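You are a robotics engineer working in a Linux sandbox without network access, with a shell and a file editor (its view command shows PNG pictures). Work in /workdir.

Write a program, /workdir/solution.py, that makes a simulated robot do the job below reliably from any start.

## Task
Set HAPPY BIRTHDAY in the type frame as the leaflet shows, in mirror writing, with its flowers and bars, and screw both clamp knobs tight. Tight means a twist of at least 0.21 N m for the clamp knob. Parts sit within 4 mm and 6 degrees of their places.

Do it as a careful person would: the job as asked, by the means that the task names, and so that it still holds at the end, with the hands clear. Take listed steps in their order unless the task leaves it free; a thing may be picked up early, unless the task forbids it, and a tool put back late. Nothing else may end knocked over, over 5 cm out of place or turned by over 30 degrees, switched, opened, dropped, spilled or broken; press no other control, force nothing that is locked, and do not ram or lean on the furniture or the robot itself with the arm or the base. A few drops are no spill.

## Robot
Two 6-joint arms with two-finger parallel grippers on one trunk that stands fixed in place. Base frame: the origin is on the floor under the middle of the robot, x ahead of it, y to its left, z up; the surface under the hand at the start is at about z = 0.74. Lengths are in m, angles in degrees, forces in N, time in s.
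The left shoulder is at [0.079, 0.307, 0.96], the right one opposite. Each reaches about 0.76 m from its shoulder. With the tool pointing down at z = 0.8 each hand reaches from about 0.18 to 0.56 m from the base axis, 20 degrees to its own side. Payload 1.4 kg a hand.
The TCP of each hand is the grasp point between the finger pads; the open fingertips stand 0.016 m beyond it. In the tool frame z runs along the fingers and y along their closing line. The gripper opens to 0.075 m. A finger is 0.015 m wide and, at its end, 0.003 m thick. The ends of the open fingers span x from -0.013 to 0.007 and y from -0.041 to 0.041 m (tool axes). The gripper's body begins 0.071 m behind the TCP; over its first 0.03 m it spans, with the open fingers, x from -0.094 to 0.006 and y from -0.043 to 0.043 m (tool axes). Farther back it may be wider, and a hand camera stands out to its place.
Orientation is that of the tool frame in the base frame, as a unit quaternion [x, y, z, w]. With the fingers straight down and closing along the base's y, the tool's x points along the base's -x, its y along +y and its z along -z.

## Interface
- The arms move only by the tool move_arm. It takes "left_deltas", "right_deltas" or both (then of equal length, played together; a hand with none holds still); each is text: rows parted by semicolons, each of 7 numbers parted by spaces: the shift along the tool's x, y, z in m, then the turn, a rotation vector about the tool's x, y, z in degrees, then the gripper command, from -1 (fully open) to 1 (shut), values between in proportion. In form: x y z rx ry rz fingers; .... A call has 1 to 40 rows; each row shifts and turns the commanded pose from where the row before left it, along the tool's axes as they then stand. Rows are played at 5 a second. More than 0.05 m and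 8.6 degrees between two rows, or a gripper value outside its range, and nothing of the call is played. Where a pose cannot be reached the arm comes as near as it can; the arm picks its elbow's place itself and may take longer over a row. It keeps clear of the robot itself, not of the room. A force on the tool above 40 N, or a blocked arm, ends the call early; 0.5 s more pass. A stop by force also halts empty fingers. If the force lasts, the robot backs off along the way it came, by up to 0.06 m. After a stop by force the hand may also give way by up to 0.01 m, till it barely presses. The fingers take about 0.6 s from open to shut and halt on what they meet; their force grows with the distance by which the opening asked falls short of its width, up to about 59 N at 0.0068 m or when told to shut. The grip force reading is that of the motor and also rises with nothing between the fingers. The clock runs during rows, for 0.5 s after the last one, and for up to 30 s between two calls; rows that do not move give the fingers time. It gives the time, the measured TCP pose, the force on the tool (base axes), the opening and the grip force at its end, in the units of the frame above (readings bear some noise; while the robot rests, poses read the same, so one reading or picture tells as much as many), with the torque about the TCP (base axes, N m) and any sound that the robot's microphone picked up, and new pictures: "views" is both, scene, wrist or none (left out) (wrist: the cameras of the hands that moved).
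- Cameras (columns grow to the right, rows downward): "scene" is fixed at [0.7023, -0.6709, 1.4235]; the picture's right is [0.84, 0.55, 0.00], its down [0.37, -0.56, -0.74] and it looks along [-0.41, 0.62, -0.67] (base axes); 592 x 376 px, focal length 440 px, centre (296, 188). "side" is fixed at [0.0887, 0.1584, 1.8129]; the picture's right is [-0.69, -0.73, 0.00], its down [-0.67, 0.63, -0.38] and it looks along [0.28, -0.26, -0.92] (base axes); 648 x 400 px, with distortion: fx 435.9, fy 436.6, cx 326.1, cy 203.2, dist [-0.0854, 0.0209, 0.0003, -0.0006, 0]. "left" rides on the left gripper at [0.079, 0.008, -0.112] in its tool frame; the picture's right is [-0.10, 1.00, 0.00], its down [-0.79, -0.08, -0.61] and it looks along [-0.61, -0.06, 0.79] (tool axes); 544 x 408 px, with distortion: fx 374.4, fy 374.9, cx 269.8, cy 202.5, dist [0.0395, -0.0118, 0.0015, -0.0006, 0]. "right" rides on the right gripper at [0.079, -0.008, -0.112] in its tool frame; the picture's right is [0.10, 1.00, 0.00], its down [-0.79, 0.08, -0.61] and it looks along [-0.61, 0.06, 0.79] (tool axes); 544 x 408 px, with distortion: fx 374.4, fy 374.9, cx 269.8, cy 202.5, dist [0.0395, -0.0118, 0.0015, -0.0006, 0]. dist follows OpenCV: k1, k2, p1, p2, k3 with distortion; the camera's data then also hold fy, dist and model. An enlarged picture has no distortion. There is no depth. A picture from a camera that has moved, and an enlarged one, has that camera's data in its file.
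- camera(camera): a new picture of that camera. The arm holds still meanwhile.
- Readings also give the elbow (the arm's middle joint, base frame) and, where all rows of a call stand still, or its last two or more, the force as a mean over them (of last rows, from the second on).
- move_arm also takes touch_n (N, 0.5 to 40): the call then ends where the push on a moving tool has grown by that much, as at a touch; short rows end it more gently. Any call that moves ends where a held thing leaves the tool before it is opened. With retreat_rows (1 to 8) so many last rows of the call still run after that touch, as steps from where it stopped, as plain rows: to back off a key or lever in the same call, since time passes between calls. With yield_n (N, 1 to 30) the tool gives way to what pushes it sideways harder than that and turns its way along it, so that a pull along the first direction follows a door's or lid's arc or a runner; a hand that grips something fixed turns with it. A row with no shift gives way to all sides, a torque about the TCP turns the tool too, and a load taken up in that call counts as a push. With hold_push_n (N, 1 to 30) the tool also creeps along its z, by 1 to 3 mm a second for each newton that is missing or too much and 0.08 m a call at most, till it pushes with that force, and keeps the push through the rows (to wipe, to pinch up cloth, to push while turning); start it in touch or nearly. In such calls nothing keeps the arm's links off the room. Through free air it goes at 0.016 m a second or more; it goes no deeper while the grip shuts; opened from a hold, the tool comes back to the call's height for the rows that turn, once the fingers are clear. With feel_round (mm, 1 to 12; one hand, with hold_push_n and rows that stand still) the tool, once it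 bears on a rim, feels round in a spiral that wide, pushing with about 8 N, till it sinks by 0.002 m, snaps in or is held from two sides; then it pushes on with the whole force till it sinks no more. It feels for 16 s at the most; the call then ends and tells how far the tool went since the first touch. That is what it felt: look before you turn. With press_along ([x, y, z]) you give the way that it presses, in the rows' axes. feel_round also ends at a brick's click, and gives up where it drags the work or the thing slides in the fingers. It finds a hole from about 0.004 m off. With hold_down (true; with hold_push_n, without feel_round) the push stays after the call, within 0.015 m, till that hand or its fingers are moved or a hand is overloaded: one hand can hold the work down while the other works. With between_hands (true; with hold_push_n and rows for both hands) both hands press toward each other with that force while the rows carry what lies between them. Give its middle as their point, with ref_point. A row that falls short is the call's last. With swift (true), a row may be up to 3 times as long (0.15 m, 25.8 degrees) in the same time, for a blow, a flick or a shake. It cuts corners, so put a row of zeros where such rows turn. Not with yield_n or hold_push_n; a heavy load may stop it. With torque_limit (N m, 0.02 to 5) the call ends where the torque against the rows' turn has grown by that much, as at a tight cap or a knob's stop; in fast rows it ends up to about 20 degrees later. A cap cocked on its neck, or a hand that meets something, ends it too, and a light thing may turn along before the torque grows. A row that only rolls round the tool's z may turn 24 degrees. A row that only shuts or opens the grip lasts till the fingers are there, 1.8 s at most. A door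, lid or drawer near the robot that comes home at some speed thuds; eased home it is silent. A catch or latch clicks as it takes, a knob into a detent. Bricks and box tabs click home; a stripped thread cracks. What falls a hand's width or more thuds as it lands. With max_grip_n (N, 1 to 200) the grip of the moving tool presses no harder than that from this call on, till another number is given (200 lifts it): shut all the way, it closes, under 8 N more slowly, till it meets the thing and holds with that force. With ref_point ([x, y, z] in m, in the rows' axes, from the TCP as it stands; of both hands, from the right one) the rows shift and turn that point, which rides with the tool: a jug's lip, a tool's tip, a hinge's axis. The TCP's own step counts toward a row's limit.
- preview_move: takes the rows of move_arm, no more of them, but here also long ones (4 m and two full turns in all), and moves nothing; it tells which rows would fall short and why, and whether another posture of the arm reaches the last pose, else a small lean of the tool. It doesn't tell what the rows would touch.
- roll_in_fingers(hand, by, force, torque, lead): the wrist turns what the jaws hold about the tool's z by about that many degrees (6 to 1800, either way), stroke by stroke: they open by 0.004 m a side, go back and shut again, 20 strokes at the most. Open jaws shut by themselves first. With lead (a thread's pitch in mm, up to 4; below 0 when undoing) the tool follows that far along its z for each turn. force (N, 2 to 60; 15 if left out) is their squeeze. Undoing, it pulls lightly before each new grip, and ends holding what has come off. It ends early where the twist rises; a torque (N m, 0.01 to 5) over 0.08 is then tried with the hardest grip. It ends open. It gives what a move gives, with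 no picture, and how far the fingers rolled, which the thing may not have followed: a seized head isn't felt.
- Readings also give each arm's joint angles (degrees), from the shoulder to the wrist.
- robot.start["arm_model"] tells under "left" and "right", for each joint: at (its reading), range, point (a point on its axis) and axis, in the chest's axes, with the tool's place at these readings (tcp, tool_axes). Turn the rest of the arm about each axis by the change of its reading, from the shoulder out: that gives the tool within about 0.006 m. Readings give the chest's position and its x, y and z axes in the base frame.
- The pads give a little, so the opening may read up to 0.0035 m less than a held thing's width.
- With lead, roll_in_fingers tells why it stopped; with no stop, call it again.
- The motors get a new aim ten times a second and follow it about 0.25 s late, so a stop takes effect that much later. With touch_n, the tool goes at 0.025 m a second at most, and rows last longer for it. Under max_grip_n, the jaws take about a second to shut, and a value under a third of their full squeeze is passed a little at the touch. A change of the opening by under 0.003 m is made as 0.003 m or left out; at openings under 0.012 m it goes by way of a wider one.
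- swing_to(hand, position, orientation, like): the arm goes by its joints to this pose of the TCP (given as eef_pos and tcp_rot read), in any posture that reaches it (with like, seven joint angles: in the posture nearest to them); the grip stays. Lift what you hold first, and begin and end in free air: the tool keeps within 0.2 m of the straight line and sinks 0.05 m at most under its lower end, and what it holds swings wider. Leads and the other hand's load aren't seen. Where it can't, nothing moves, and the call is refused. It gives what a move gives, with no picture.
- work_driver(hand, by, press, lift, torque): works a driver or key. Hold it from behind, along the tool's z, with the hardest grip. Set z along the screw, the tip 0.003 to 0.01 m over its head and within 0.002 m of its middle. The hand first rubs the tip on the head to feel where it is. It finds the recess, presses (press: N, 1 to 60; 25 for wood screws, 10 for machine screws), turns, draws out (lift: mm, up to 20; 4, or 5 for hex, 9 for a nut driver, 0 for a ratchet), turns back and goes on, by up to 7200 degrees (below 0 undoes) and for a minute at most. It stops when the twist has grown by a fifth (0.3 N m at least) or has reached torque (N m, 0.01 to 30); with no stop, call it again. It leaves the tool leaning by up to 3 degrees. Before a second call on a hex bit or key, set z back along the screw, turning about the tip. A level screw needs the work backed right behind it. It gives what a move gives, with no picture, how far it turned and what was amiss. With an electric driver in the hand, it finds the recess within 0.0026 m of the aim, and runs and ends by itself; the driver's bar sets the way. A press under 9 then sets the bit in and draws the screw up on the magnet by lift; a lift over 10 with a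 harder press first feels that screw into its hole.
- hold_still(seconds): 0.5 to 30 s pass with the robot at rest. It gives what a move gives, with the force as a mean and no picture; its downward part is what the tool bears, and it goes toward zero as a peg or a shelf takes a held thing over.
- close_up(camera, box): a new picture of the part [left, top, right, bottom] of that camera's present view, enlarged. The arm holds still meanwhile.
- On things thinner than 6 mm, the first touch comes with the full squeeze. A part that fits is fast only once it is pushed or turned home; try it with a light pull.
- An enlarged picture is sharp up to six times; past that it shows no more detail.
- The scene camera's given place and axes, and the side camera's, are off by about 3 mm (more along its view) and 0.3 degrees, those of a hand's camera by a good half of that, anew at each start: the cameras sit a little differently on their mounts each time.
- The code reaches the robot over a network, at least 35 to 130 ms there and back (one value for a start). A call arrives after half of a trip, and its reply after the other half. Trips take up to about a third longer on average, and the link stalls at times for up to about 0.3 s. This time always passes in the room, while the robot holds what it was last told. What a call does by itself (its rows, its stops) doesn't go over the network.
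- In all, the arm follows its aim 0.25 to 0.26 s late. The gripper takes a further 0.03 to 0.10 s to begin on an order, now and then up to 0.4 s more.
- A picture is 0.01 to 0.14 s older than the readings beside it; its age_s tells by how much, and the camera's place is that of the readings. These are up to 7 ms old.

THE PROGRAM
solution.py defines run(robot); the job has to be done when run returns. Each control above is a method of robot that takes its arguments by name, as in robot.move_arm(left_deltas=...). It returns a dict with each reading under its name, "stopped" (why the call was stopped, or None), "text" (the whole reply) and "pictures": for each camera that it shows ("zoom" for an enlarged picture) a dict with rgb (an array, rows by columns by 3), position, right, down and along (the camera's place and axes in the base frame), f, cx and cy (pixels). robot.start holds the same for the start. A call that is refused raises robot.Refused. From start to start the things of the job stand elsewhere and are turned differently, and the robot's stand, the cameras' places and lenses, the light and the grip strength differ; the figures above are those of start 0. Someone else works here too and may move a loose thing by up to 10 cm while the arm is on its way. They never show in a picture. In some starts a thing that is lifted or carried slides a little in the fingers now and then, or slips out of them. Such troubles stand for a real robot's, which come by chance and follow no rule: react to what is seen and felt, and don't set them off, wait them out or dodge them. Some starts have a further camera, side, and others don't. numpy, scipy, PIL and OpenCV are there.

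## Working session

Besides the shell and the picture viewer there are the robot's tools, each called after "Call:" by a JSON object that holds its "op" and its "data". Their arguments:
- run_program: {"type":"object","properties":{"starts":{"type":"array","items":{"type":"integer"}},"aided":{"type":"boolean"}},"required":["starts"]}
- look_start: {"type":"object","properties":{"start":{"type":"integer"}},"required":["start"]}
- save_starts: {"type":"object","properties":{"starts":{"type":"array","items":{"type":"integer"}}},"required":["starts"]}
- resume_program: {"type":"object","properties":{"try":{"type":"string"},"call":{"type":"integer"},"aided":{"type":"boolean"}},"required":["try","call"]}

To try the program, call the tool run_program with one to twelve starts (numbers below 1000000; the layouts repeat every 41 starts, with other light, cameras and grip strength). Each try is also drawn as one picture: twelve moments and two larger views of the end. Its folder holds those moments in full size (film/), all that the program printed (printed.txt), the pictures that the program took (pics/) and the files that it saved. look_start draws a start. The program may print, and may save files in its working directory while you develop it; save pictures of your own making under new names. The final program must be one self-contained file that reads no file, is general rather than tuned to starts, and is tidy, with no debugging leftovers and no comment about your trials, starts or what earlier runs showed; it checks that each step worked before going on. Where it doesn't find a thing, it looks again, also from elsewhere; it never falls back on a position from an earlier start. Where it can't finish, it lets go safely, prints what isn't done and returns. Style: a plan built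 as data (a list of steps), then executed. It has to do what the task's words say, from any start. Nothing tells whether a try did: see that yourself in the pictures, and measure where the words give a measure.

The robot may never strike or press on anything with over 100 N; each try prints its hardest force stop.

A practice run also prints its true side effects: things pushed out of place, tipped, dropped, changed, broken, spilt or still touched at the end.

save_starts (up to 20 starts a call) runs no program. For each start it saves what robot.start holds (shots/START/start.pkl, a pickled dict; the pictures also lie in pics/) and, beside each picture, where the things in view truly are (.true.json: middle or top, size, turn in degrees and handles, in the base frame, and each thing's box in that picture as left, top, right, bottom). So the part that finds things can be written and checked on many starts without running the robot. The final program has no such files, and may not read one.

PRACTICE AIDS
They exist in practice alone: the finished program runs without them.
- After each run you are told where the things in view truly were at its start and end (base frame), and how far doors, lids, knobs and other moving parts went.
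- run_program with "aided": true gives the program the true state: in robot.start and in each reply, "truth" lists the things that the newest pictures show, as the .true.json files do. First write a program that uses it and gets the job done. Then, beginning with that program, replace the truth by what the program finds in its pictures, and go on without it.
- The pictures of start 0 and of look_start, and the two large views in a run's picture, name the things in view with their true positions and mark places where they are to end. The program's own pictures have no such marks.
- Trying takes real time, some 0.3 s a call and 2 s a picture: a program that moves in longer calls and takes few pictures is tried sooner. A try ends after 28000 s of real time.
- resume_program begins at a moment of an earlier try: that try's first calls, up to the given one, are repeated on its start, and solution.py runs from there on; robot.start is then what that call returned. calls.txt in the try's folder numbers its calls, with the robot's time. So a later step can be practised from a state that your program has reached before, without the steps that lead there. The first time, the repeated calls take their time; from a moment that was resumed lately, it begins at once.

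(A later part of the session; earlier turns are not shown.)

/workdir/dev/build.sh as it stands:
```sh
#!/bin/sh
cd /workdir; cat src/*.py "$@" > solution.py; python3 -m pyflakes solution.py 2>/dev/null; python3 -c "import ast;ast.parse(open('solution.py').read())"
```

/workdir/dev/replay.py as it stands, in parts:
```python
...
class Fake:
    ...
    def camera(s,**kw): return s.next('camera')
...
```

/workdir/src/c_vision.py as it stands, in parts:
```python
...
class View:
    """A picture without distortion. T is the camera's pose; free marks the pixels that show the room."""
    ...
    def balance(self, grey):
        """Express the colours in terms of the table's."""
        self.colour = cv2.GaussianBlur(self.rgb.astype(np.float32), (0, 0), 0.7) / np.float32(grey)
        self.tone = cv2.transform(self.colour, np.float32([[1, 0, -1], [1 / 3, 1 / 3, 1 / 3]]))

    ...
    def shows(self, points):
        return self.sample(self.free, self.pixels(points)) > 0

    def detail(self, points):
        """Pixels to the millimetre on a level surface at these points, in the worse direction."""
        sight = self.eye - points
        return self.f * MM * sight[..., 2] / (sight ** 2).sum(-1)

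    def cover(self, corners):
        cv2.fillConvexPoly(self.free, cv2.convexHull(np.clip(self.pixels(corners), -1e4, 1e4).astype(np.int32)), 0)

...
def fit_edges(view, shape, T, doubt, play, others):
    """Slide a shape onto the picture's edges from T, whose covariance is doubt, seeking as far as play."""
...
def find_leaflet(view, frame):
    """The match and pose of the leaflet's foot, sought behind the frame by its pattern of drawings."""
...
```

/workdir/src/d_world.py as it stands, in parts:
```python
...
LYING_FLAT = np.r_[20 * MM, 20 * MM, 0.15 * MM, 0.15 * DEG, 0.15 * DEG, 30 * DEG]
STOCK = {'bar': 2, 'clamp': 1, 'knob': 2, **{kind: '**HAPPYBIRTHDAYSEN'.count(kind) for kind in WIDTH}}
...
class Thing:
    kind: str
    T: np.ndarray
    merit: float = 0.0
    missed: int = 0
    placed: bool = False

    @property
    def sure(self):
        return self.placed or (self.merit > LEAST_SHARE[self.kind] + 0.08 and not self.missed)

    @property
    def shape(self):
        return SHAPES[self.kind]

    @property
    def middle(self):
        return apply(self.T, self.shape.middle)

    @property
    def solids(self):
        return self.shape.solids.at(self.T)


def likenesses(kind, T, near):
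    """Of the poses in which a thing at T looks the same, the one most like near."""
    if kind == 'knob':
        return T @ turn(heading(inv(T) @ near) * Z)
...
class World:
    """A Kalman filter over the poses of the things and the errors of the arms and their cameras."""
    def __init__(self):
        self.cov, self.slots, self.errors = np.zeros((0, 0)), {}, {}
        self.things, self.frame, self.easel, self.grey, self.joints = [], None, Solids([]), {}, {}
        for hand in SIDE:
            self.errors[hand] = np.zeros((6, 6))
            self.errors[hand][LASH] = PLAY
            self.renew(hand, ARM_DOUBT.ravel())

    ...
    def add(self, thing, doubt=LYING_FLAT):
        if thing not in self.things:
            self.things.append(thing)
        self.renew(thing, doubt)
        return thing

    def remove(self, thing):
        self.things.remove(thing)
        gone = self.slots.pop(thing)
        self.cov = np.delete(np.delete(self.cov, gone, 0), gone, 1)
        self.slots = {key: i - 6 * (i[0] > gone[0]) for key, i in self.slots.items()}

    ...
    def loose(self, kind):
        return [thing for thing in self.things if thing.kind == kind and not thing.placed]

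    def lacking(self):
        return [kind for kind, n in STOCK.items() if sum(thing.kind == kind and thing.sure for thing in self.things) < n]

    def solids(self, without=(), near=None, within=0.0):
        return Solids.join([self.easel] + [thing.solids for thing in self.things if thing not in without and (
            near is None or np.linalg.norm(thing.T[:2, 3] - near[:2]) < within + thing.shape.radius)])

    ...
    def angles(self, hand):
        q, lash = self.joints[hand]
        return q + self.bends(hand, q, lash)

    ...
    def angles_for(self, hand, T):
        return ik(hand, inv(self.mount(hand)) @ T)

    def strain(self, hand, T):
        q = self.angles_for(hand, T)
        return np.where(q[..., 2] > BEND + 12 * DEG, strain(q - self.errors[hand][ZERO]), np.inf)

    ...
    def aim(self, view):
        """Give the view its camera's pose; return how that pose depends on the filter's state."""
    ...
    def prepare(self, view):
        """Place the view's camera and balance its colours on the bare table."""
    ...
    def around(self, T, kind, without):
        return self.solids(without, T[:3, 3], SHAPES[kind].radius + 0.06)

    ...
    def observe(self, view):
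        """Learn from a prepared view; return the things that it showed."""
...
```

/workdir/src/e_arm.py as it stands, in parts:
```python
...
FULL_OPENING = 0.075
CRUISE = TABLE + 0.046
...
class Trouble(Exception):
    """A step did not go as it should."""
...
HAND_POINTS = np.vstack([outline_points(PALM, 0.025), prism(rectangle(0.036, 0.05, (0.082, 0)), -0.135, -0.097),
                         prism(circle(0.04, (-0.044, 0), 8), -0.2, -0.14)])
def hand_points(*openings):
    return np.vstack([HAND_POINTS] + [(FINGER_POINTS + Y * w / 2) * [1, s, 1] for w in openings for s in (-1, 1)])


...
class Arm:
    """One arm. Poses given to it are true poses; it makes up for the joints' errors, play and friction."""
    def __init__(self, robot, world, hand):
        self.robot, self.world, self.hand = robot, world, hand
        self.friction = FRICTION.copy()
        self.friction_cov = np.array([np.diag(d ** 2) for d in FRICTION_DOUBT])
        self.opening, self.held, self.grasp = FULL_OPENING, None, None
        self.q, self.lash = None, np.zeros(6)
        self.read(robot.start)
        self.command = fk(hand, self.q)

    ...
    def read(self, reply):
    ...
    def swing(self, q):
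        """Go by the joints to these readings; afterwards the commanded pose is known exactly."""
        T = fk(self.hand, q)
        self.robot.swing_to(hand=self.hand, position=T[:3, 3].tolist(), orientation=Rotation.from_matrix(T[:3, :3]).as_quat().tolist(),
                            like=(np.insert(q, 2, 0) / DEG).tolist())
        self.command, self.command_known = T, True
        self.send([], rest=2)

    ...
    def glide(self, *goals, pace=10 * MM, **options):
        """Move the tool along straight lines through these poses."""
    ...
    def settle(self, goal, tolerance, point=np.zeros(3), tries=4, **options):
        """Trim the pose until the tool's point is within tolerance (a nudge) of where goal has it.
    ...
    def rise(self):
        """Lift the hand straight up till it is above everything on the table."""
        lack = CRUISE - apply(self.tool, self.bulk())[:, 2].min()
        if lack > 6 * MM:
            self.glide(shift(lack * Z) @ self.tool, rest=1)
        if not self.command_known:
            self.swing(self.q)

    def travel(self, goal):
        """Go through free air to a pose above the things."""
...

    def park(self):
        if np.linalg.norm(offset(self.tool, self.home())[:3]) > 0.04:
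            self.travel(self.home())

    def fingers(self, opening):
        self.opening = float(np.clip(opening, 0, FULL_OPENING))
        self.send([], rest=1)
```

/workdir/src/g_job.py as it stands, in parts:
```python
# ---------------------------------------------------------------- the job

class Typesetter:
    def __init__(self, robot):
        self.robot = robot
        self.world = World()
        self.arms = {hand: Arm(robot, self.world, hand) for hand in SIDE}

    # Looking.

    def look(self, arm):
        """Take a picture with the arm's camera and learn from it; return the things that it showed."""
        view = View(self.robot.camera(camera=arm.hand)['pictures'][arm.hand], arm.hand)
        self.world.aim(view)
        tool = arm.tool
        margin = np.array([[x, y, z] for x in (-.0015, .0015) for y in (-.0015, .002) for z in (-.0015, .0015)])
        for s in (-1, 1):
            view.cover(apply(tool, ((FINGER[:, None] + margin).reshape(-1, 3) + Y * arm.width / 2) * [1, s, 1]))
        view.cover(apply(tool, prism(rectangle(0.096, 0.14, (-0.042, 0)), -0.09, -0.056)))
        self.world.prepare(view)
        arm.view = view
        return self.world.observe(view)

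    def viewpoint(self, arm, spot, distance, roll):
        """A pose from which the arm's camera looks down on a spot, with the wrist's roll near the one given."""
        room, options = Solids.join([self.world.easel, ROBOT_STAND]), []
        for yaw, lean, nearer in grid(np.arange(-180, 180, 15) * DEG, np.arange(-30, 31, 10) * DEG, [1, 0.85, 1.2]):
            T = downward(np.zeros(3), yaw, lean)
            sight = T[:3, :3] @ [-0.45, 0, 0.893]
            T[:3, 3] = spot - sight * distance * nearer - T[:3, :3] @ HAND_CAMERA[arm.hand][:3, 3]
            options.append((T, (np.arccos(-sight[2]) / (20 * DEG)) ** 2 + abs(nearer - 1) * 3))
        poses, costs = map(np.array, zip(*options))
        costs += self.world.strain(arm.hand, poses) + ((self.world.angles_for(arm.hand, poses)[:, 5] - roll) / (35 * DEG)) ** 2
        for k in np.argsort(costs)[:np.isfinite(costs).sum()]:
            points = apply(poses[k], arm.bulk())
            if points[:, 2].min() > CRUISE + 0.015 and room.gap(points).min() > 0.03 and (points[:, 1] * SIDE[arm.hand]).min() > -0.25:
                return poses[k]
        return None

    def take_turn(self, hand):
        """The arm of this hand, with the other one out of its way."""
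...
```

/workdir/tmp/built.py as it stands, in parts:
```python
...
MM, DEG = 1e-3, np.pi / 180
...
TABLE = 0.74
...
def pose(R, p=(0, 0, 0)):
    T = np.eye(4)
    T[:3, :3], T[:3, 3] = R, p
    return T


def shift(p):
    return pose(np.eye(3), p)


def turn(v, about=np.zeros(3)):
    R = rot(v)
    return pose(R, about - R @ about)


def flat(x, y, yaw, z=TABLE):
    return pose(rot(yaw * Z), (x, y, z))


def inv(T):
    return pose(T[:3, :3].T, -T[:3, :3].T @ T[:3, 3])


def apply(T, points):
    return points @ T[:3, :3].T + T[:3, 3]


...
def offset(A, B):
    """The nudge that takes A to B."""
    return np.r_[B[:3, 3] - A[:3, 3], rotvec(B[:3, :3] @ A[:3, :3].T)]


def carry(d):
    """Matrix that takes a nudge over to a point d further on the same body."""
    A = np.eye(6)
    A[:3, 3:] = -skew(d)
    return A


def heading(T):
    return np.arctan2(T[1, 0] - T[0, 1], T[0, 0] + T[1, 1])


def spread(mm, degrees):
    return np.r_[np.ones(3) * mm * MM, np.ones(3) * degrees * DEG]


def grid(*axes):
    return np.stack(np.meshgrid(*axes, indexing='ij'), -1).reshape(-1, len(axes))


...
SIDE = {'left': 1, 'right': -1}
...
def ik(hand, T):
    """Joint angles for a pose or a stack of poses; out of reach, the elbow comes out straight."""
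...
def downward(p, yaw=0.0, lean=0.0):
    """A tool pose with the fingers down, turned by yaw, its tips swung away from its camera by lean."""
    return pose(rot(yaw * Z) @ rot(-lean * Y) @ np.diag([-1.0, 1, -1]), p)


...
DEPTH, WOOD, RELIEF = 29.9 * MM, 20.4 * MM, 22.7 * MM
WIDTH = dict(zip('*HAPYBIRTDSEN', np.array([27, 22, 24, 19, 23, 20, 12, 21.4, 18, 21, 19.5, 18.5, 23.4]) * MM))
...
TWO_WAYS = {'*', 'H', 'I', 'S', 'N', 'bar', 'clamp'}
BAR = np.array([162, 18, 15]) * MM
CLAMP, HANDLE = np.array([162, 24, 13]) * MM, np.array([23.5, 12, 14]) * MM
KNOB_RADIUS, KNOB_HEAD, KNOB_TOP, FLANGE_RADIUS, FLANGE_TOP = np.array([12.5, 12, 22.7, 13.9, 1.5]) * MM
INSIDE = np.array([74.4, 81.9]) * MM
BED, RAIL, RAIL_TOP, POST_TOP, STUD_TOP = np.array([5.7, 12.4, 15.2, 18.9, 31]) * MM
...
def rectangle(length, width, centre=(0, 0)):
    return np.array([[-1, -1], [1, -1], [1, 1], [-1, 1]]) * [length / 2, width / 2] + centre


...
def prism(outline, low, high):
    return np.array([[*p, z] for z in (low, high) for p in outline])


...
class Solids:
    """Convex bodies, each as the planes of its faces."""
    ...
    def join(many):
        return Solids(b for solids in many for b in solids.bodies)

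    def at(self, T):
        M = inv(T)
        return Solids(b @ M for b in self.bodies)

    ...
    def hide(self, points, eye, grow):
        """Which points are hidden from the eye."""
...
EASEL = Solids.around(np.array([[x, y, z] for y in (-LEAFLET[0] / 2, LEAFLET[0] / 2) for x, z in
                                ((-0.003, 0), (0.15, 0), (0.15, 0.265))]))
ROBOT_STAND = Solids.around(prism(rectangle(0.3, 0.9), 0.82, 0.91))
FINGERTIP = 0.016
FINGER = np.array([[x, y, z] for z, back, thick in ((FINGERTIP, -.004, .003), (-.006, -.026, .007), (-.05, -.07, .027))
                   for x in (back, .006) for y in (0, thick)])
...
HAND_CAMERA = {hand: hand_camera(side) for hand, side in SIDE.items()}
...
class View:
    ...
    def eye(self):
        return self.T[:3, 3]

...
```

```bash
cd /workdir; cat > src/f_plan.py <<'E'
# ---------------------------------------------------------------- choosing a grip and a way in

TIP = np.array([0.001, 0, FINGERTIP])
FINGER_BODY = Solids.around(FINGER[:8], FINGER[4:])
RELAY_COST = 7


@dataclass
class Grip:
    """The tool's pose in a thing's own axes, and the thing's width between the fingers."""
    T: np.ndarray
    width: float
    cost: float


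@dataclass
class Seat:
    """Where a thing goes, in the frame's axes: poses in free air, poses in touch, and how it lies when let go."""
    clear: list
    touch: list
    home: np.ndarray
    release: float
    axis: np.ndarray = None


def grips(kind):
    if kind == 'knob':
        faces = [(yaw, 2 * KNOB_RADIUS, [0], KNOB_HEAD + 2 * MM) for yaw in range(0, 180, 15)]
    elif kind == 'clamp':
        faces = [(0, HANDLE[1], [0], CLAMP[2] + 6 * MM), (90, HANDLE[0], [0], CLAMP[2] + 5 * MM)]
    elif kind == 'bar':
        faces = [(0, BAR[1], [0, -20, 20, -40, 40], 7 * MM)]
    else:
        faces = [(0, DEPTH, [0, -2, -4], WOOD - 9.5 * MM), (90, WIDTH[kind], [0], WOOD - 11 * MM)]
    slide = 20 if kind == 'bar' else 3
    return [Grip(downward([x * MM, 0, z], (yaw + back) * DEG, lean * DEG) @ shift(-TIP), width, ((lean - 12) / 25) ** 2 + (x / slide) ** 2 / 2)
            for yaw, width, places, z in faces for x, back, lean in itertools.product(places, (0, 180), range(-10, 45, 10))]


GRIPS = {kind: grips(kind) for kind in STOCK}


def block_seat(x, y, width, first, last):
    """A block goes in tipped back, so that the far finger clears the bar, and slides up to its right neighbour."""
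    home = flat(x - 1.5 * MM, y, -np.pi / 2, BED)
    tipped = turn(-20 * DEG * Y, home[:3, 3] - DEPTH / 2 * X) @ home
    height = 13 if last else 4 if first else 6
    clear, touch = [(0, 4, 30), (0, 4, height)], [(0, -3, height), (0, -2.5, -1)]
    return Seat(*[[shift(np.array(p) * MM) @ tipped for p in points] for points in (clear, touch)], home, 7 * MM, X)


def bar_seat(x, gap):
    """A bar goes in right end first, slides up to the side rail and is levelled."""
    home = flat(x - gap, 0, np.pi / 2, BED)
    corner = home[:3, 3] - [BAR[1] / 2, INSIDE[1] - 1 * MM, 0]
    clear, touch = [(0, 5, 24, 5), (0, 5, 3, 5)], [(0, -4, 3, 5), (0, -3.5, -0.5, 0.5)]
    return Seat(*[[shift(np.array(p[:3]) * MM) @ turn(p[3] * DEG * X, corner) @ turn(-15 * DEG * Y, corner) @ home for p in points]
                  for points in (clear, touch)], home, 3.5 * MM, X)


def table_seat(home):
    return Seat([shift(10 * MM * Z) @ home], [shift(-1.5 * MM * Z) @ home], home, 6 * MM)


class Planner:
    def __init__(self, world):
        self.world = world

    def crowding(self, tools, openings, thing):
        """A cost for the hand's nearness to anything but this thing at these poses."""
        world, gap = self.world, 1.0
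        centre = tools[-1][:3, 3]
        room = Solids.join([world.solids([thing], centre, 0.09), ROBOT_STAND])
        corners = np.vstack([apply(t.T, t.shape.corners) for t in world.things if t is not thing])
        corners = corners[np.linalg.norm(corners - centre, axis=1) < 0.08]
        for T, opening in itertools.product(tools, openings):
            points = apply(T, hand_points(opening))
            body = points[:len(HAND_POINTS)]
            local = apply(inv(T), corners)
            local[:, 1] = abs(local[:, 1]) - opening / 2
            gap = min(gap, room.gap(points).min(), points[:, 2].min() - TABLE, body[:, 2].min() - TABLE - 0.035,
                      room.gap(body).min() - 0.008, FINGER_BODY.gap(local).min(initial=1))
        return np.inf if gap < -2 * MM else (max(0, 3.5 * MM - gap) / (1.5 * MM)) ** 2

    def taking(self, T, grip, thing):
        """The cost of the hand's way down to a thing at T, and how wide it opens for that."""
        tools = [shift(z * Z) @ T @ grip.T for z in (0.02, 0.01, 0)]
        options = [(self.crowding(tools, [grip.width + spare], thing) + cost, grip.width + spare) for spare, cost in ((0.018, 0), (0.011, 2))]
        return min(options)

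    def putting(self, seat, grip, thing):
        frame = self.world.frame.T
        last = shift((seat.touch[-1][:3, 3] - seat.touch[0][:3, 3]) * [0, 0, 0]) @ seat.touch[-1]
        rest = pose(last[:3, :3], last[:3, 3] + (seat.home[:3, 3] - last[:3, 3]) * [0, 1, 0] + MM * Z)
        return max(self.crowding([frame @ T @ grip.T for T in seat.clear], [grip.width], thing),
                   self.crowding([frame @ rest @ grip.T], [grip.width, grip.width + 2 * seat.release], thing))

    def reach(self, hand, poses, options):
        """Strain of the arm for each of the thing's poses (first axes) and grips (last axis), there and above."""
        tools = poses[..., None, :, :] @ np.array([grip.T for grip in options])
        return np.maximum(self.world.strain(hand, tools), self.world.strain(hand, shift(0.035 * Z) @ tools))

    def final_grips(self, hand, thing, seat):
        """The cost of each grip for bringing the thing into its seat with this hand."""
        options, frame = GRIPS[thing.kind], self.world.frame.T
        costs = 2 * self.reach(hand, frame @ np.array(seat.clear + seat.touch), options).max(0)
        for k, grip in enumerate(options):
            if seat.axis is not None and abs((seat.home @ grip.T)[:3, 1] @ seat.axis) < 0.9:
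                costs[k] = np.inf
            if np.isfinite(costs[k]):
                costs[k] += grip.cost + self.putting(seat, grip, thing)
        return costs

    def free_spots(self, thing):
        """Poses on the table, among the other things, with room around them."""
        world = self.world
        area = ConvexHull([t.T[:2, 3] for t in world.things] + world.found_at).equations
        spots = grid(np.arange(0.2, 0.7, 0.025), np.arange(-0.5, 0.55, 0.025), [TABLE])
        spots = spots[(spots[:, :2] @ area[:, :2].T + area[:, 2]).max(1) < -0.005]
        room = world.solids([thing])
        spots = spots[room.gap(spots + 4 * MM * Z) > 0.036]
        poses = np.array([flat(x, y, yaw) for (x, y, _), yaw in itertools.product(spots, np.arange(0, 360, 30) * DEG)])
        if thing.shape.radius > 0.05:
            poses = poses[[room.gap(apply(T, np.linspace([-0.085, 0, 0.004], [0.085, 0, 0.004], 9))).min() > 0.024 for T in poses]]
        return poses

    def plan(self, things, seat):
        """The best next move for one of these things: (thing, its pose, hand, grip, opening, seat or a resting place)."""
        final = {hand: self.final_grips(hand, things[0], seat) for hand in SIDE}
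        options, moves = GRIPS[things[0].kind], []
        starts = [(thing, thing.T @ turn(yaw * Z)) for thing in things for yaw in (0, np.pi)[:1 + (thing.kind in TWO_WAYS)]]
        for (thing, T), hand in itertools.product(starts, SIDE):
            costs = self.reach(hand, T, options) + final[hand]
            moves += [(cost, thing, T, hand, grip, seat) for cost, grip in zip(costs, options) if np.isfinite(cost)]
        best = self.cheapest(moves)
        if best is None or best[0] > RELAY_COST + min(costs.min() for costs in final.values()):
            moves, spots = [], self.free_spots(things[0])
            reach = {hand: self.reach(hand, spots, options) for hand in SIDE}
            onward = np.min([(reach[hand] + final[hand]).min(1) for hand in SIDE], 0)
            for (thing, T), hand in itertools.product(starts, SIDE):
                costs = (onward + 4 * np.linalg.norm(spots[:, :3, 3] - T[:3, 3], axis=1))[:, None] + reach[hand] + self.reach(hand, T, options)
                moves += [(RELAY_COST + costs[i, k] + grip.cost, thing, T, hand, grip, table_seat(inv(self.world.frame.T) @ spots[i]))
                          for k, (i, grip) in enumerate(zip(costs.argmin(0), options)) if np.isfinite(costs[i, k])]
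            best = min(filter(None, [best, self.cheapest(moves)]), key=lambda move: move[0], default=None)
        return best

    def cheapest(self, moves):
        best = None
        for cost, thing, T, hand, grip, seat in sorted(moves, key=lambda move: move[0]):
            if best is not None and cost > best[0]:
                break
            extra, opening = self.taking(T, grip, thing)
            if np.isfinite(extra) and (best is None or cost + extra < best[0]):
                best = (cost + extra, thing, T, hand, grip, opening, seat)
        return best


E
python3 - <<'E'
p='/workdir/src/g_job.py'
open(p,'w').write('''# ---------------------------------------------------------------- the job

class Typesetter:
    def __init__(self, robot):
        self.robot, self.world = robot, World()
        self.arms = {hand: Arm(robot, self.world, hand) for hand in SIDE}
        self.planner, self.dice = Planner(self.world), np.random.default_rng(0)

    def take_turn(self, hand):
        """The arm of this hand, with the other one out of its way."""
        for other in self.arms.values():
            if other.hand != hand:
                other.park()
        return self.arms[hand]

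    # Looking.

    def look(self, arm):
        """Take a picture with the arm's camera and learn from it; return the things that it showed."""
        view = arm.view = View(self.robot.camera(camera=arm.hand)['pictures'][arm.hand], arm.hand)
        self.world.aim(view)
        tool = arm.tool
        margin = grid([-.0015, .0015], [-.0015, .002], [-.0015, .0015])
        view.cover(apply(tool, prism(rectangle(0.096, 0.14, (-0.042, 0)), -0.09, -0.056)))
        bare = view.free.copy()
        for s in (-1, 1):
            view.cover(apply(tool, ((FINGER[:, None] + margin).reshape(-1, 3) + Y * arm.width / 2) * [1, s, 1]))
        if arm.held:
            view.balance(self.world.grey[arm.hand])
            self.check_grasp(arm, view)
            for hull in arm.held.shape.hulls:
                view.cover(apply(tool @ arm.grasp, (hull[:, None] + margin).reshape(-1, 3)))
        self.world.prepare(view)
        return self.world.observe(view)

    def check_grasp(self, arm, view):
        """See how the held thing lies between the fingers."""
        tool, thing = arm.tool, arm.held
        T = tool @ arm.grasp
        axes = carry(T[:3, 3] - apply(tool, TIP)) @ np.kron(np.eye(2), tool[:3, :3])
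        doubt = axes @ np.diag((np.array([2.5, 1.2, 2.5, 0.8, 4, 0.8]) * spread(1, 1)) ** 2) @ axes.T
        fit = fit_edges(view, thing.shape, T, doubt, 5 * MM, Solids([]))
        self.log('  grasp', fit and ((offset(arm.grasp, inv(tool) @ fit.T) / spread(1, 1)).round(1), round(fit.share, 2), fit.count))
        if fit is not None and fit.share > 0.45 and fit.count >= 15:
            arm.grasp = inv(tool) @ fit.T

    def scan(self, points, weights, heights, hands=SIDE):
        """Look from wherever shows the most weight of these points; return which of them it showed."""
        world, best = self.world, (0, None, None)
        room = Solids.join([world.easel, ROBOT_STAND])
        for hand in hands:
            arm, n = self.arms[hand], 1500
            targets = points[self.dice.choice(len(points), n, p=weights / weights.sum())]
            yaws, leans, tilts = self.dice.uniform([-180, -25, -25], [180, 35, 25], (n, 3)).T * DEG
            poses = np.array([downward(np.zeros(3), yaw, lean) @ turn(tilt * X) for yaw, lean, tilt in zip(yaws, leans, tilts)])
            sight = poses[:, :3, :3] @ [-0.45, 0, 0.893]
            eyes = targets + sight * (self.dice.uniform(*heights, n) / sight[:, 2])[:, None]
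            poses[:, :3, 3] = eyes - poses[:, :3, :3] @ HAND_CAMERA[hand][:3, 3]
            costs = world.strain(hand, poses) + abs(world.angles_for(hand, poses) - world.angles(hand)).max(1)
            costs += 3 * (arm.parked and not all(other.parked for other in self.arms.values()))
            bulk, blind = arm.bulk()[::3], arm.blind_view()
            for k in np.flatnonzero(np.isfinite(costs))[:150]:
                body = apply(poses[k], bulk)
                if body[:, 2].min() > CRUISE + 0.005 and room.gap(body).min() > 0.035 and (body[:, 1] * SIDE[hand]).min() > -0.25:
                    blind.T = poses[k] @ HAND_CAMERA[hand]
                    gain = weights @ (self.shown(blind, points) * np.minimum(blind.detail(points), 1 / heights[0] / 3)) / (1 + costs[k] / 12)
                    best = max(best, (gain, hand, poses[k]), key=lambda option: option[0])
        if not best[0]:
            raise Trouble('there is no place left to look from')
        arm = self.take_turn(best[1])
        arm.opening = arm.opening if arm.held else 0.0
        arm.travel(best[2])
        self.look(arm)
        return self.shown(arm.view, points)

    def shown(self, view, points):
        corners = points[:, None] + grid([-0.018, 0.018], [-0.018, 0.018], [0])
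        return view.shows(corners).all(1) & (view.detail(points) > 0.7) & ~self.world.easel.hide(points, view.eye, 0.01)

    def search(self, kinds, near=None):
        """Scan the table, beginning round the point near, till no thing of these kinds is lacking."""
        world = self.world
        points = grid(world.frame.T[0, 3] + np.arange(-0.21, 0.26, 0.025), np.arange(-0.52, 0.6, 0.025), [TABLE + 0.015])
        points = points[world.easel.gap(points) > 0.01]
        weights = np.exp(-((points[:, 1] - world.frame.T[1, 3]) / 0.5) ** 4)
        if near is not None:
            weights = 0.05 * weights + np.exp(-((points - near)[:, :2] ** 2).sum(1) / 0.11 ** 2)
        for _ in range(30):
            if not set(kinds) & set(world.lacking()):
                return
            for thing in world.things:
                if not thing.sure and thing.kind in kinds:
                    weights[np.linalg.norm(points - thing.middle, axis=1) < 0.03] += 2 * weights.mean()
            weights[self.scan(points, weights, (0.24, 0.34))] *= 0.15
            self.log('scan', world.lacking())

    def find_frame(self):
        """Find the frame and the leaflet behind it, from well above the table."""
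        for arm in self.arms.values():
            arm.swing(ik(arm.hand, arm.home()))
        for x, y, yaw, hand in itertools.product((0.38, 0.3), (0.17, 0.06), (60, 30), SIDE):
            arm = self.take_turn(hand)
            arm.opening = 0.0
            arm.travel(downward([x, y * SIDE[hand], 0.93], -yaw * DEG * SIDE[hand], -5 * DEG))
            self.look(arm)
            if self.world.frame is not None:
                break
        else:
            raise Trouble('the type frame was not found')
        frame, found = self.world.frame.T, []
        for hand, lean in ((arm.hand, 35), *itertools.product(SIDE, (45, 25))):
            arm = self.take_turn(hand)
            arm.travel(downward([frame[0, 3] - 0.06, frame[1, 3] + 0.06 * SIDE[hand], 0.98], -15 * DEG * SIDE[hand], lean * DEG))
            self.look(arm)
            found.append(find_leaflet(arm.view, frame))
            if found[-1][0] > 0.55:
                break
        self.world.easel = EASEL.at(max(found, key=lambda entry: entry[0])[1])
        self.log('easel', [(m, T[:2, 3], heading(T)) for m, T in found])

    def survey(self):
        self.find_frame()
        self.search(STOCK)
        self.world.found_at = [thing.T[:2, 3] for thing in self.world.things]

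    # Handling.

    def pick(self, arm, thing, grip, opening):
        """Close in on the thing, grip it and lift it."""
        arm.opening = opening
        arm.travel(arm.above(thing.T @ grip.T))
        planned = thing.T
        if thing not in self.look(arm):
            raise Trouble(f'the {thing.kind} is not where it was')
        arm.glide(shift(0.016 * Z) @ thing.T @ grip.T)
        self.look(arm)
        arm.glide(thing.T @ grip.T)
        self.look(arm)
        self.log('  pick miss', (offset(thing.T @ grip.T, arm.tool) / spread(1, 1)).round(1))
        arm.settle(thing.T @ grip.T, np.array([1.5, 1.5, 1.2, 2, 2, 2]) * spread(1, 1), TIP)
        self.log('  pick set ', (offset(thing.T @ grip.T, arm.tool) / spread(1, 1)).round(1))
        grasp = inv(arm.tool) @ thing.T
        arm.fingers(0)
        self.log('  width', arm.width, grip.width, arm.reply[arm.hand + '_grip_force'])
        if not -4.5 * MM < arm.width - grip.width < 2 * MM:
            raise Trouble(f'the fingers did not close on the {thing.kind}')
        self.world.remove(thing)
        arm.held, arm.held_width = thing, arm.width
        arm.grasp = shift((apply(grasp, grip.T[:3, 3]) * [1, 0, 1])) @ inv(grip.T)
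        arm.rise()
        self.look(arm)

    def put(self, arm, seat):
        """Bring the held thing into its seat and let go."""
        world, thing = self.world, arm.held

        def tool_at(T):
            return world.frame.T @ T @ inv(arm.grasp)

        arm.travel(arm.above(tool_at(seat.clear[0])))
        self.look(arm)
        for T in seat.clear:
            arm.glide(tool_at(T), pace=6 * MM)
            self.look(arm)
            self.log('  put miss', (offset(world.frame.T @ T, arm.tool @ arm.grasp) / spread(1, 1)).round(1))
            arm.settle(tool_at(T), np.array([1, 1.5, 1.5, 1, 2, 1.5]) * spread(1, 1), arm.grasp[:3, 3])
            self.log('  put set ', (offset(world.frame.T @ T, arm.tool @ arm.grasp) / spread(1, 1)).round(1))
        arm.glide(*map(tool_at, seat.touch), pace=4 * MM, touching=True)
        self.look(arm)
        self.log('  put down', (offset(world.frame.T @ seat.touch[-1], arm.tool @ arm.grasp) / spread(1, 1)).round(1))
        arm.fingers(arm.held_width + 2 * MM + 2 * seat.release)
        arm.held = None
        thing.T = world.frame.T @ seat.home
        world.add(thing, np.r_[2.5 * MM, 2.5 * MM, LYING_FLAT[2:5], min(5 * DEG, 2 * MM / thing.shape.radius)])
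        arm.rise()
        seen = thing in self.look(arm)
        self.log('  lies', seen, (offset(world.frame.T @ seat.home, thing.T) / spread(1, 1)).round(1))

    def bring(self, kind, seat):
        """Bring a loose thing of this kind into the seat, by way of the table if one grip won't do."""
        for _ in range(4):
            self.search([kind])
            move = self.planner.plan(self.world.loose(kind), seat)
            if move is None:
                raise Trouble(f'no way to take the {kind}')
            cost, thing, thing.T, hand, grip, opening, goal = move
            self.log('move', kind, hand, 'cost %.1f' % cost, 'direct' if goal is seat else 'relay', thing.T[:2, 3], grip.T[:3, 3] / MM, grip.T[:3, 2], opening)
            arm = self.take_turn(hand)
            self.pick(arm, thing, grip, opening)
            self.put(arm, goal)
            if goal is seat:
                thing.placed = True
                return thing


''')
p='/workdir/src/e_arm.py';s=open(p).read()
s=s.replace('''        self.opening, self.held, self.grasp = FULL_OPENING, None, None
''','''        self.opening, self.view = FULL_OPENING, None
        self.held, self.grasp, self.held_width = None, None, None
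''')
s=s.replace('''    def park(self):
        if np.linalg.norm(offset(self.tool, self.home())[:3]) > 0.04:
            self.travel(self.home())
''','''    @property
    def parked(self):
        return np.linalg.norm(offset(self.tool, self.home())[:3]) < 0.04

    def park(self):
        if not self.parked:
            self.travel(self.home())

    def above(self, T):
        """T, raised till the hand and its load are over everything on the table."""
        return shift(max(0, CRUISE - apply(T, self.bulk())[:, 2].min()) * Z) @ T

    def blind_view(self):
        """What the camera could see past the shut fingers, for planning a look."""
        view = View(self.robot.start['pictures'][self.hand], self.hand)
        view.T = HAND_CAMERA[self.hand]
        view.cover(np.vstack([FINGER, FINGER * [1, -1, 1]]))
        view.cover(prism(rectangle(0.096, 0.14, (-0.042, 0)), -0.09, -0.056))
        return view
''')
open(p,'w').write(s)
p='/workdir/src/d_world.py';s=open(p).read()
s=s.replace("        for hand in SIDE:\n            self.errors[hand] = np.zeros((6, 6))","        self.found_at = []\n        for hand in SIDE:\n            self.errors[hand] = np.zeros((6, 6))")
s=s.replace('''        self.things.remove(thing)
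        gone''','''        self.things.remove(thing)
        gone''')
open(p,'w').write(s)
E
cat > dev/rec.py <<'E'

import pickle as _pickle, time as _time, traceback as _tb
np.set_printoptions(precision=3,suppress=True,linewidth=200)
class _Rec:
    def __init__(s,robot):
        s._r=robot;s.start=robot.start;s.Refused=robot.Refused;s._f=open('log.pkl','wb');_pickle.dump(robot.start,s._f);s.n=0;s.clock=0;s.pic=0
    def __getattr__(s,name):
        fn=getattr(s._r,name)
        def call(**kw):
            r=fn(**kw);_pickle.dump((name,kw,r),s._f);s._f.flush();s.n+=1;s.clock=r.get('clock',s.clock)
            if r.get('stopped'): _log(s,'STOPPED',name,r['stopped'])
            return r
        return call
_out=None
def _log(robot,*a):
    global _out
    if _out is None: _out=open('out.txt','w')
    print('%4d %5.0f'%(getattr(robot,'n',0),getattr(robot,'clock',0)),*a,file=_out,flush=True)
Typesetter.log=lambda self,*a:_log(self.robot,*a)
E
cat > dev/x3.py <<'E'

def run(robot):
    t0=_time.time()
    job=Typesetter(_Rec(robot))
    try:
        job.survey()
        w=job.world
        job.log([(t.kind,round(t.merit,2)) for t in w.things])
        job.bring('bar',bar_seat(INSIDE[0]-BAR[1]/2,1.5*MM))
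        y=-INSIDE[1];x=INSIDE[0]-BAR[1]-1.5*MM-DEPTH/2
        for k,c in enumerate('*HA'):
            job.bring(c,block_seat(x,y+WIDTH[c]/2,WIDTH[c],k==0,k==6));y+=WIDTH[c]
    except Exception: job.log(_tb.format_exc())
    print('%.0f s'%(_time.time()-t0))
E
sh dev/build.sh dev/rec.py dev/x3.py
```

```text
(no output)
```

Call:
{"op": "run_program", "data": {"starts": [0]}}

```text
start 0: the program ran to its end; ended at 260 s after 147 calls; force stops 0; side effects: none; picture: runs/011_start0/film.png
truly, at the start (base frame, m): flower type block middle [0.366, -0.27, 0.752], turned 138.0 degrees; letter h type block middle [0.481, -0.194, 0.752], turned 160.0 degrees; letter a type block middle [0.508, 0.114, 0.752], turned -83.0 degrees; letter p type block middle [0.243, -0.402, 0.752], turned -32.0 degrees; letter p type block middle [0.561, -0.317, 0.752], turned -135.0 degrees; letter y type block middle [0.298, 0.448, 0.752], turned 130.0 degrees; flower type block middle [0.3, -0.166, 0.752], turned 49.0 degrees; letter b type block middle [0.348, 0.222, 0.752], turned -44.0 degrees; letter i type block middle [0.492, -0.008, 0.752], turned -1.0 degrees; letter r type block middle [0.232, -0.007, 0.752], turned 32.0 degrees; letter t type block middle [0.173, -0.117, 0.752], turned -76.0 degrees; letter h type block middle [0.372, 0.129, 0.752], turned 95.0 degrees; letter d type block middle [0.291, -0.255, 0.752], turned -22.0 degrees; letter a type block middle [0.42, 0.377, 0.752], turned -107.0 degrees; letter y type block middle [0.525, -0.133, 0.752], turned 178.0 degrees; spacing bar middle [0.222, 0.146, 0.747], turned -128.0 degrees
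truly, at the end (base frame, m): flower type block middle [0.366, -0.27, 0.752], turned 138.0 degrees; letter h type block middle [0.403, -0.044, 0.758], turned -90.0 degrees; letter a type block middle [0.402, -0.02, 0.758], turned -89.0 degrees; letter p type block middle [0.243, -0.402, 0.752], turned -32.0 degrees; letter p type block middle [0.561, -0.317, 0.752], turned -135.0 degrees; letter y type block middle [0.298, 0.448, 0.752], turned 130.0 degrees; flower type block middle [0.402, -0.068, 0.758], turned 90.0 degrees; letter b type block middle [0.348, 0.222, 0.752], turned -44.0 degrees; letter i type block middle [0.492, -0.008, 0.752], turned -1.0 degrees; letter r type block middle [0.232, -0.007, 0.752], turned 32.0 degrees; letter t type block middle [0.173, -0.117, 0.752], turned -76.0 degrees; letter h type block middle [0.372, 0.129, 0.752], turned 95.0 degrees; letter d type block middle [0.291, -0.255, 0.752], turned -22.0 degrees; letter a type block middle [0.42, 0.377, 0.752], turned -107.0 degrees; letter y type block middle [0.525, -0.133, 0.752], turned 178.0 degrees; spacing bar middle [0.222, 0.146, 0.747], turned -128.0 degrees
221 s
```

```bash
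cd /workdir/runs/011_start0; cut -c1-220 out.txt
```

```text
  11    23 easel [(np.float64(0.7125410050751986), array([ 0.591, -0.014]), np.float64(0.16362461737446835))]
  13    29 scan ['bar', 'clamp', '*', 'A', 'P', 'Y', 'B', 'T', 'D', 'E', 'N']
  15    32 scan ['bar', 'clamp', '*', 'A', 'P', 'Y', 'T', 'D', 'N']
  17    38 scan ['bar', '*', 'A', 'P', 'Y', 'T', 'D', 'N']
  19    41 scan ['bar', 'A', 'P', 'Y', 'T', 'N']
  22    51 scan ['bar', 'P', 'Y', 'T', 'N']
  24    54 scan ['P', 'Y', 'T', 'N']
  26    57 scan ['P', 'T', 'N']
  29    64 scan ['T', 'N']
  31    70 scan ['T']
  34    79 scan ['T']
  36    83 scan ['T']
  38    86 scan ['T']
  40    90 scan ['T']
  43   100 scan ['T']
  46   110 scan ['T']
  48   112 scan ['T']
  51   122 scan []
  51   122 [('S', np.float64(1.0)), ('A', np.float64(0.83)), ('H', np.float64(0.98)), ('R', np.float64(1.0)), ('knob', np.float64(0.83)), ('Y', np.float64(0.93)), ('H', np.float64(0.98)), ('*', np.float64(0.84)), ('frame
  51   122 move bar left cost 0.1 direct [0.446 0.263] [ 1.794 -0.    22.931] [-0.174  0.    -0.985] 0.036000000000000004
  58   136   pick miss [-2.6 -0.2 -0.3  0.   0.6 -0.1]
  60   138   pick set  [ 0.1  0.  -0.3  0.1 -0.1  0.3]
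  61   139   width 0.0168 0.018000000000000002 58.6
  63   141   grasp (array([ 0.1,  0.1,  0.6,  0. , -0.7,  0.2]), np.float64(0.88), np.int64(30))
  65   145   grasp (array([-0.1,  0. , -0.1, -0. ,  0.1, -0. ]), np.float64(0.91), np.int64(31))
  67   147   grasp (array([-0.1, -0.1, -0.1, -0. ,  0. ,  0. ]), np.float64(0.88), np.int64(29))
  67   147   put miss [-2.   1.7  0.3  0.4  0.5 -0.1]
  68   149   put set  [-0.4  0.1 -0.4 -0.   0.2 -0.1]
  70   151   grasp (array([-0. , -0. ,  0. , -0. , -0.1,  0. ]), np.float64(0.88), np.int64(29))
  70   151   put miss [-1.7  1.6 -0.   0.2  0.3  0.1]
  72   154   put set  [ 0.  -0.2 -0.4 -0.2 -0.1 -0. ]
  74   157   grasp (array([-0.1,  0. , -0. , -0. , -0.1, -0. ]), np.float64(0.88), np.int64(30))
  74   157   put down [-2.5  3.1  0.9  0.7  0.7 -0.1]
  77   160   lies False [-0.1  0.1 -0.   0.   0.   0. ]
  77   160 move * right cost 0.0 direct [ 0.298 -0.164] [ 1.794 -0.    26.831] [-0.174  0.    -0.985] 0.0479
  84   174   pick miss [-0.3 -1.1  0.2 -0.1  0.1 -0. ]
  84   174   pick set  [-0.3 -1.1  0.2 -0.1  0.1 -0. ]
  85   176   width 0.029 0.0299 59.1
  87   178   grasp (array([ 0.3,  0.5, -0.5, -0. ,  0.1,  0.1]), np.float64(0.67), np.int64(86))
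  89   181   grasp (array([ 0.3, -0.1, -0.5,  0.2, -0.6, -0.3]), np.float64(0.63), np.int64(72))
  91   183   grasp (array([ 0. , -0.1,  0.1,  0.1,  0. , -0.1]), np.float64(0.65), np.int64(76))
  91   183   put miss [-0.   0.   0.8 -0.  -0.3 -0.2]
  91   183   put set  [-0.   0.   0.8 -0.  -0.3 -0.2]
  93   186   grasp (array([-0.7,  0.2,  0.9, -0.2,  0. ,  0.4]), np.float64(0.65), np.int64(86))
  93   186   put miss [-1.1  0.6 -0.2  0.2  0.4 -0.4]
  94   187   put set  [ 0.  -0.7  0.1 -0.3  0.1 -0.1]
  96   190   grasp (array([ 0.3,  0. , -0.4, -0.1,  0.2,  0. ]), np.float64(0.64), np.int64(75))
  96   190   put down [-2.2  2.5  1.5  0.1 -0.2  0. ]
  99   193   lies True [-4.1  0.5  0.   0.  -0.  -0.1]
  99   193 move H right cost 0.0 direct [ 0.482 -0.191] [ 1.794 -0.    26.831] [-0.174  0.    -0.985] 0.0479
 105   202   pick miss [ 0.7 -0.5  0.5  0.1 -0.2 -0.2]
 105   202   pick set  [ 0.7 -0.5  0.5  0.1 -0.2 -0.2]
 106   203   width 0.0292 0.0299 59.2
 108   205   grasp (array([ 0.1,  0.3, -0.5,  0.1,  0.1, -0. ]), np.float64(0.6), np.int64(49))
 110   210   grasp (array([ 0.9, -0.8, -1.4, -0.1, -0. ,  0. ]), np.float64(0.53), np.int64(36))
 112   212   grasp (array([-0.5,  0.5,  0.7, -0. , -0. ,  0.1]), np.float64(0.51), np.int64(38))
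 112   212   put miss [-0.   0.3 -0.7  0.1  0.1 -0.2]
 112   212   put set  [-0.   0.3 -0.7  0.1  0.1 -0.2]
 114   215   grasp (array([-1.7,  0.5,  1.7, -0.2, -1.4,  0.2]), np.float64(0.43), np.int64(38))
 114   215   put miss [-0.5 -0.5  0.4 -0.1  0.1  0.1]
 114   215   put set  [-0.5 -0.5  0.4 -0.1  0.1  0.1]
 116   217   grasp (array([-0.6,  0.3,  0.9,  0.1,  0.1, -0. ]), np.float64(0.2), np.int64(31))
 116   217   put down [-0.2  2.3  2.4  0.5 -0.5  0.1]
 119   220   lies True [-2.5  1.1  0.   0.  -0.   0.7]
 119   220 move A left cost 0.2 direct [0.509 0.117] [-4.533  0.    26.277] [ 0.342  0.    -0.94 ] 0.0479
 126   235   pick miss [-2.2  1.7 -2.   0.4  0.6  0.1]
 127   236   pick set  [ 0.7 -0.   0.1  0.   0.1  0.1]
 128   238   width 0.029 0.0299 59.0
 130   240   grasp (array([ 1. ,  0. , -0.3,  0.1,  0.5, -0.1]), np.float64(0.68), np.int64(51))
 132   242   grasp (array([-0. , -0.3, -0. ,  0.1, -0.2, -0.1]), np.float64(0.71), np.int64(50))
 134   244   grasp (array([-0. , -0.1,  0.2, -0.1,  0. ,  0.1]), np.float64(0.64), np.int64(44))
 134   244   put miss [-2.4  3.2 -1.7  0.7  0.5  0.1]
 136   247   put set  [ 0.3  0.2 -0.4  0.  -0.2  0.1]
 138   249   grasp (array([-0. ,  0.1,  0.1,  0. ,  0. , -0. ]), np.float64(0.64), np.int64(46))
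 138   249   put miss [-1.5  0.4 -0.2 -0.   0.4 -0.1]
 142   254   put set  [-0.2 -0.2  0.1 -0.1  0.1 -0.1]
 144   256   grasp (array([-0. ,  0. ,  0.1,  0. ,  0.1, -0.1]), np.float64(0.57), np.int64(43))
 144   256   put down [0.  3.8 1.2 0.3 0.5 0.2]
 147   260   lies True [-3.2  0.4  0.  -0.   0.   1.3]
```

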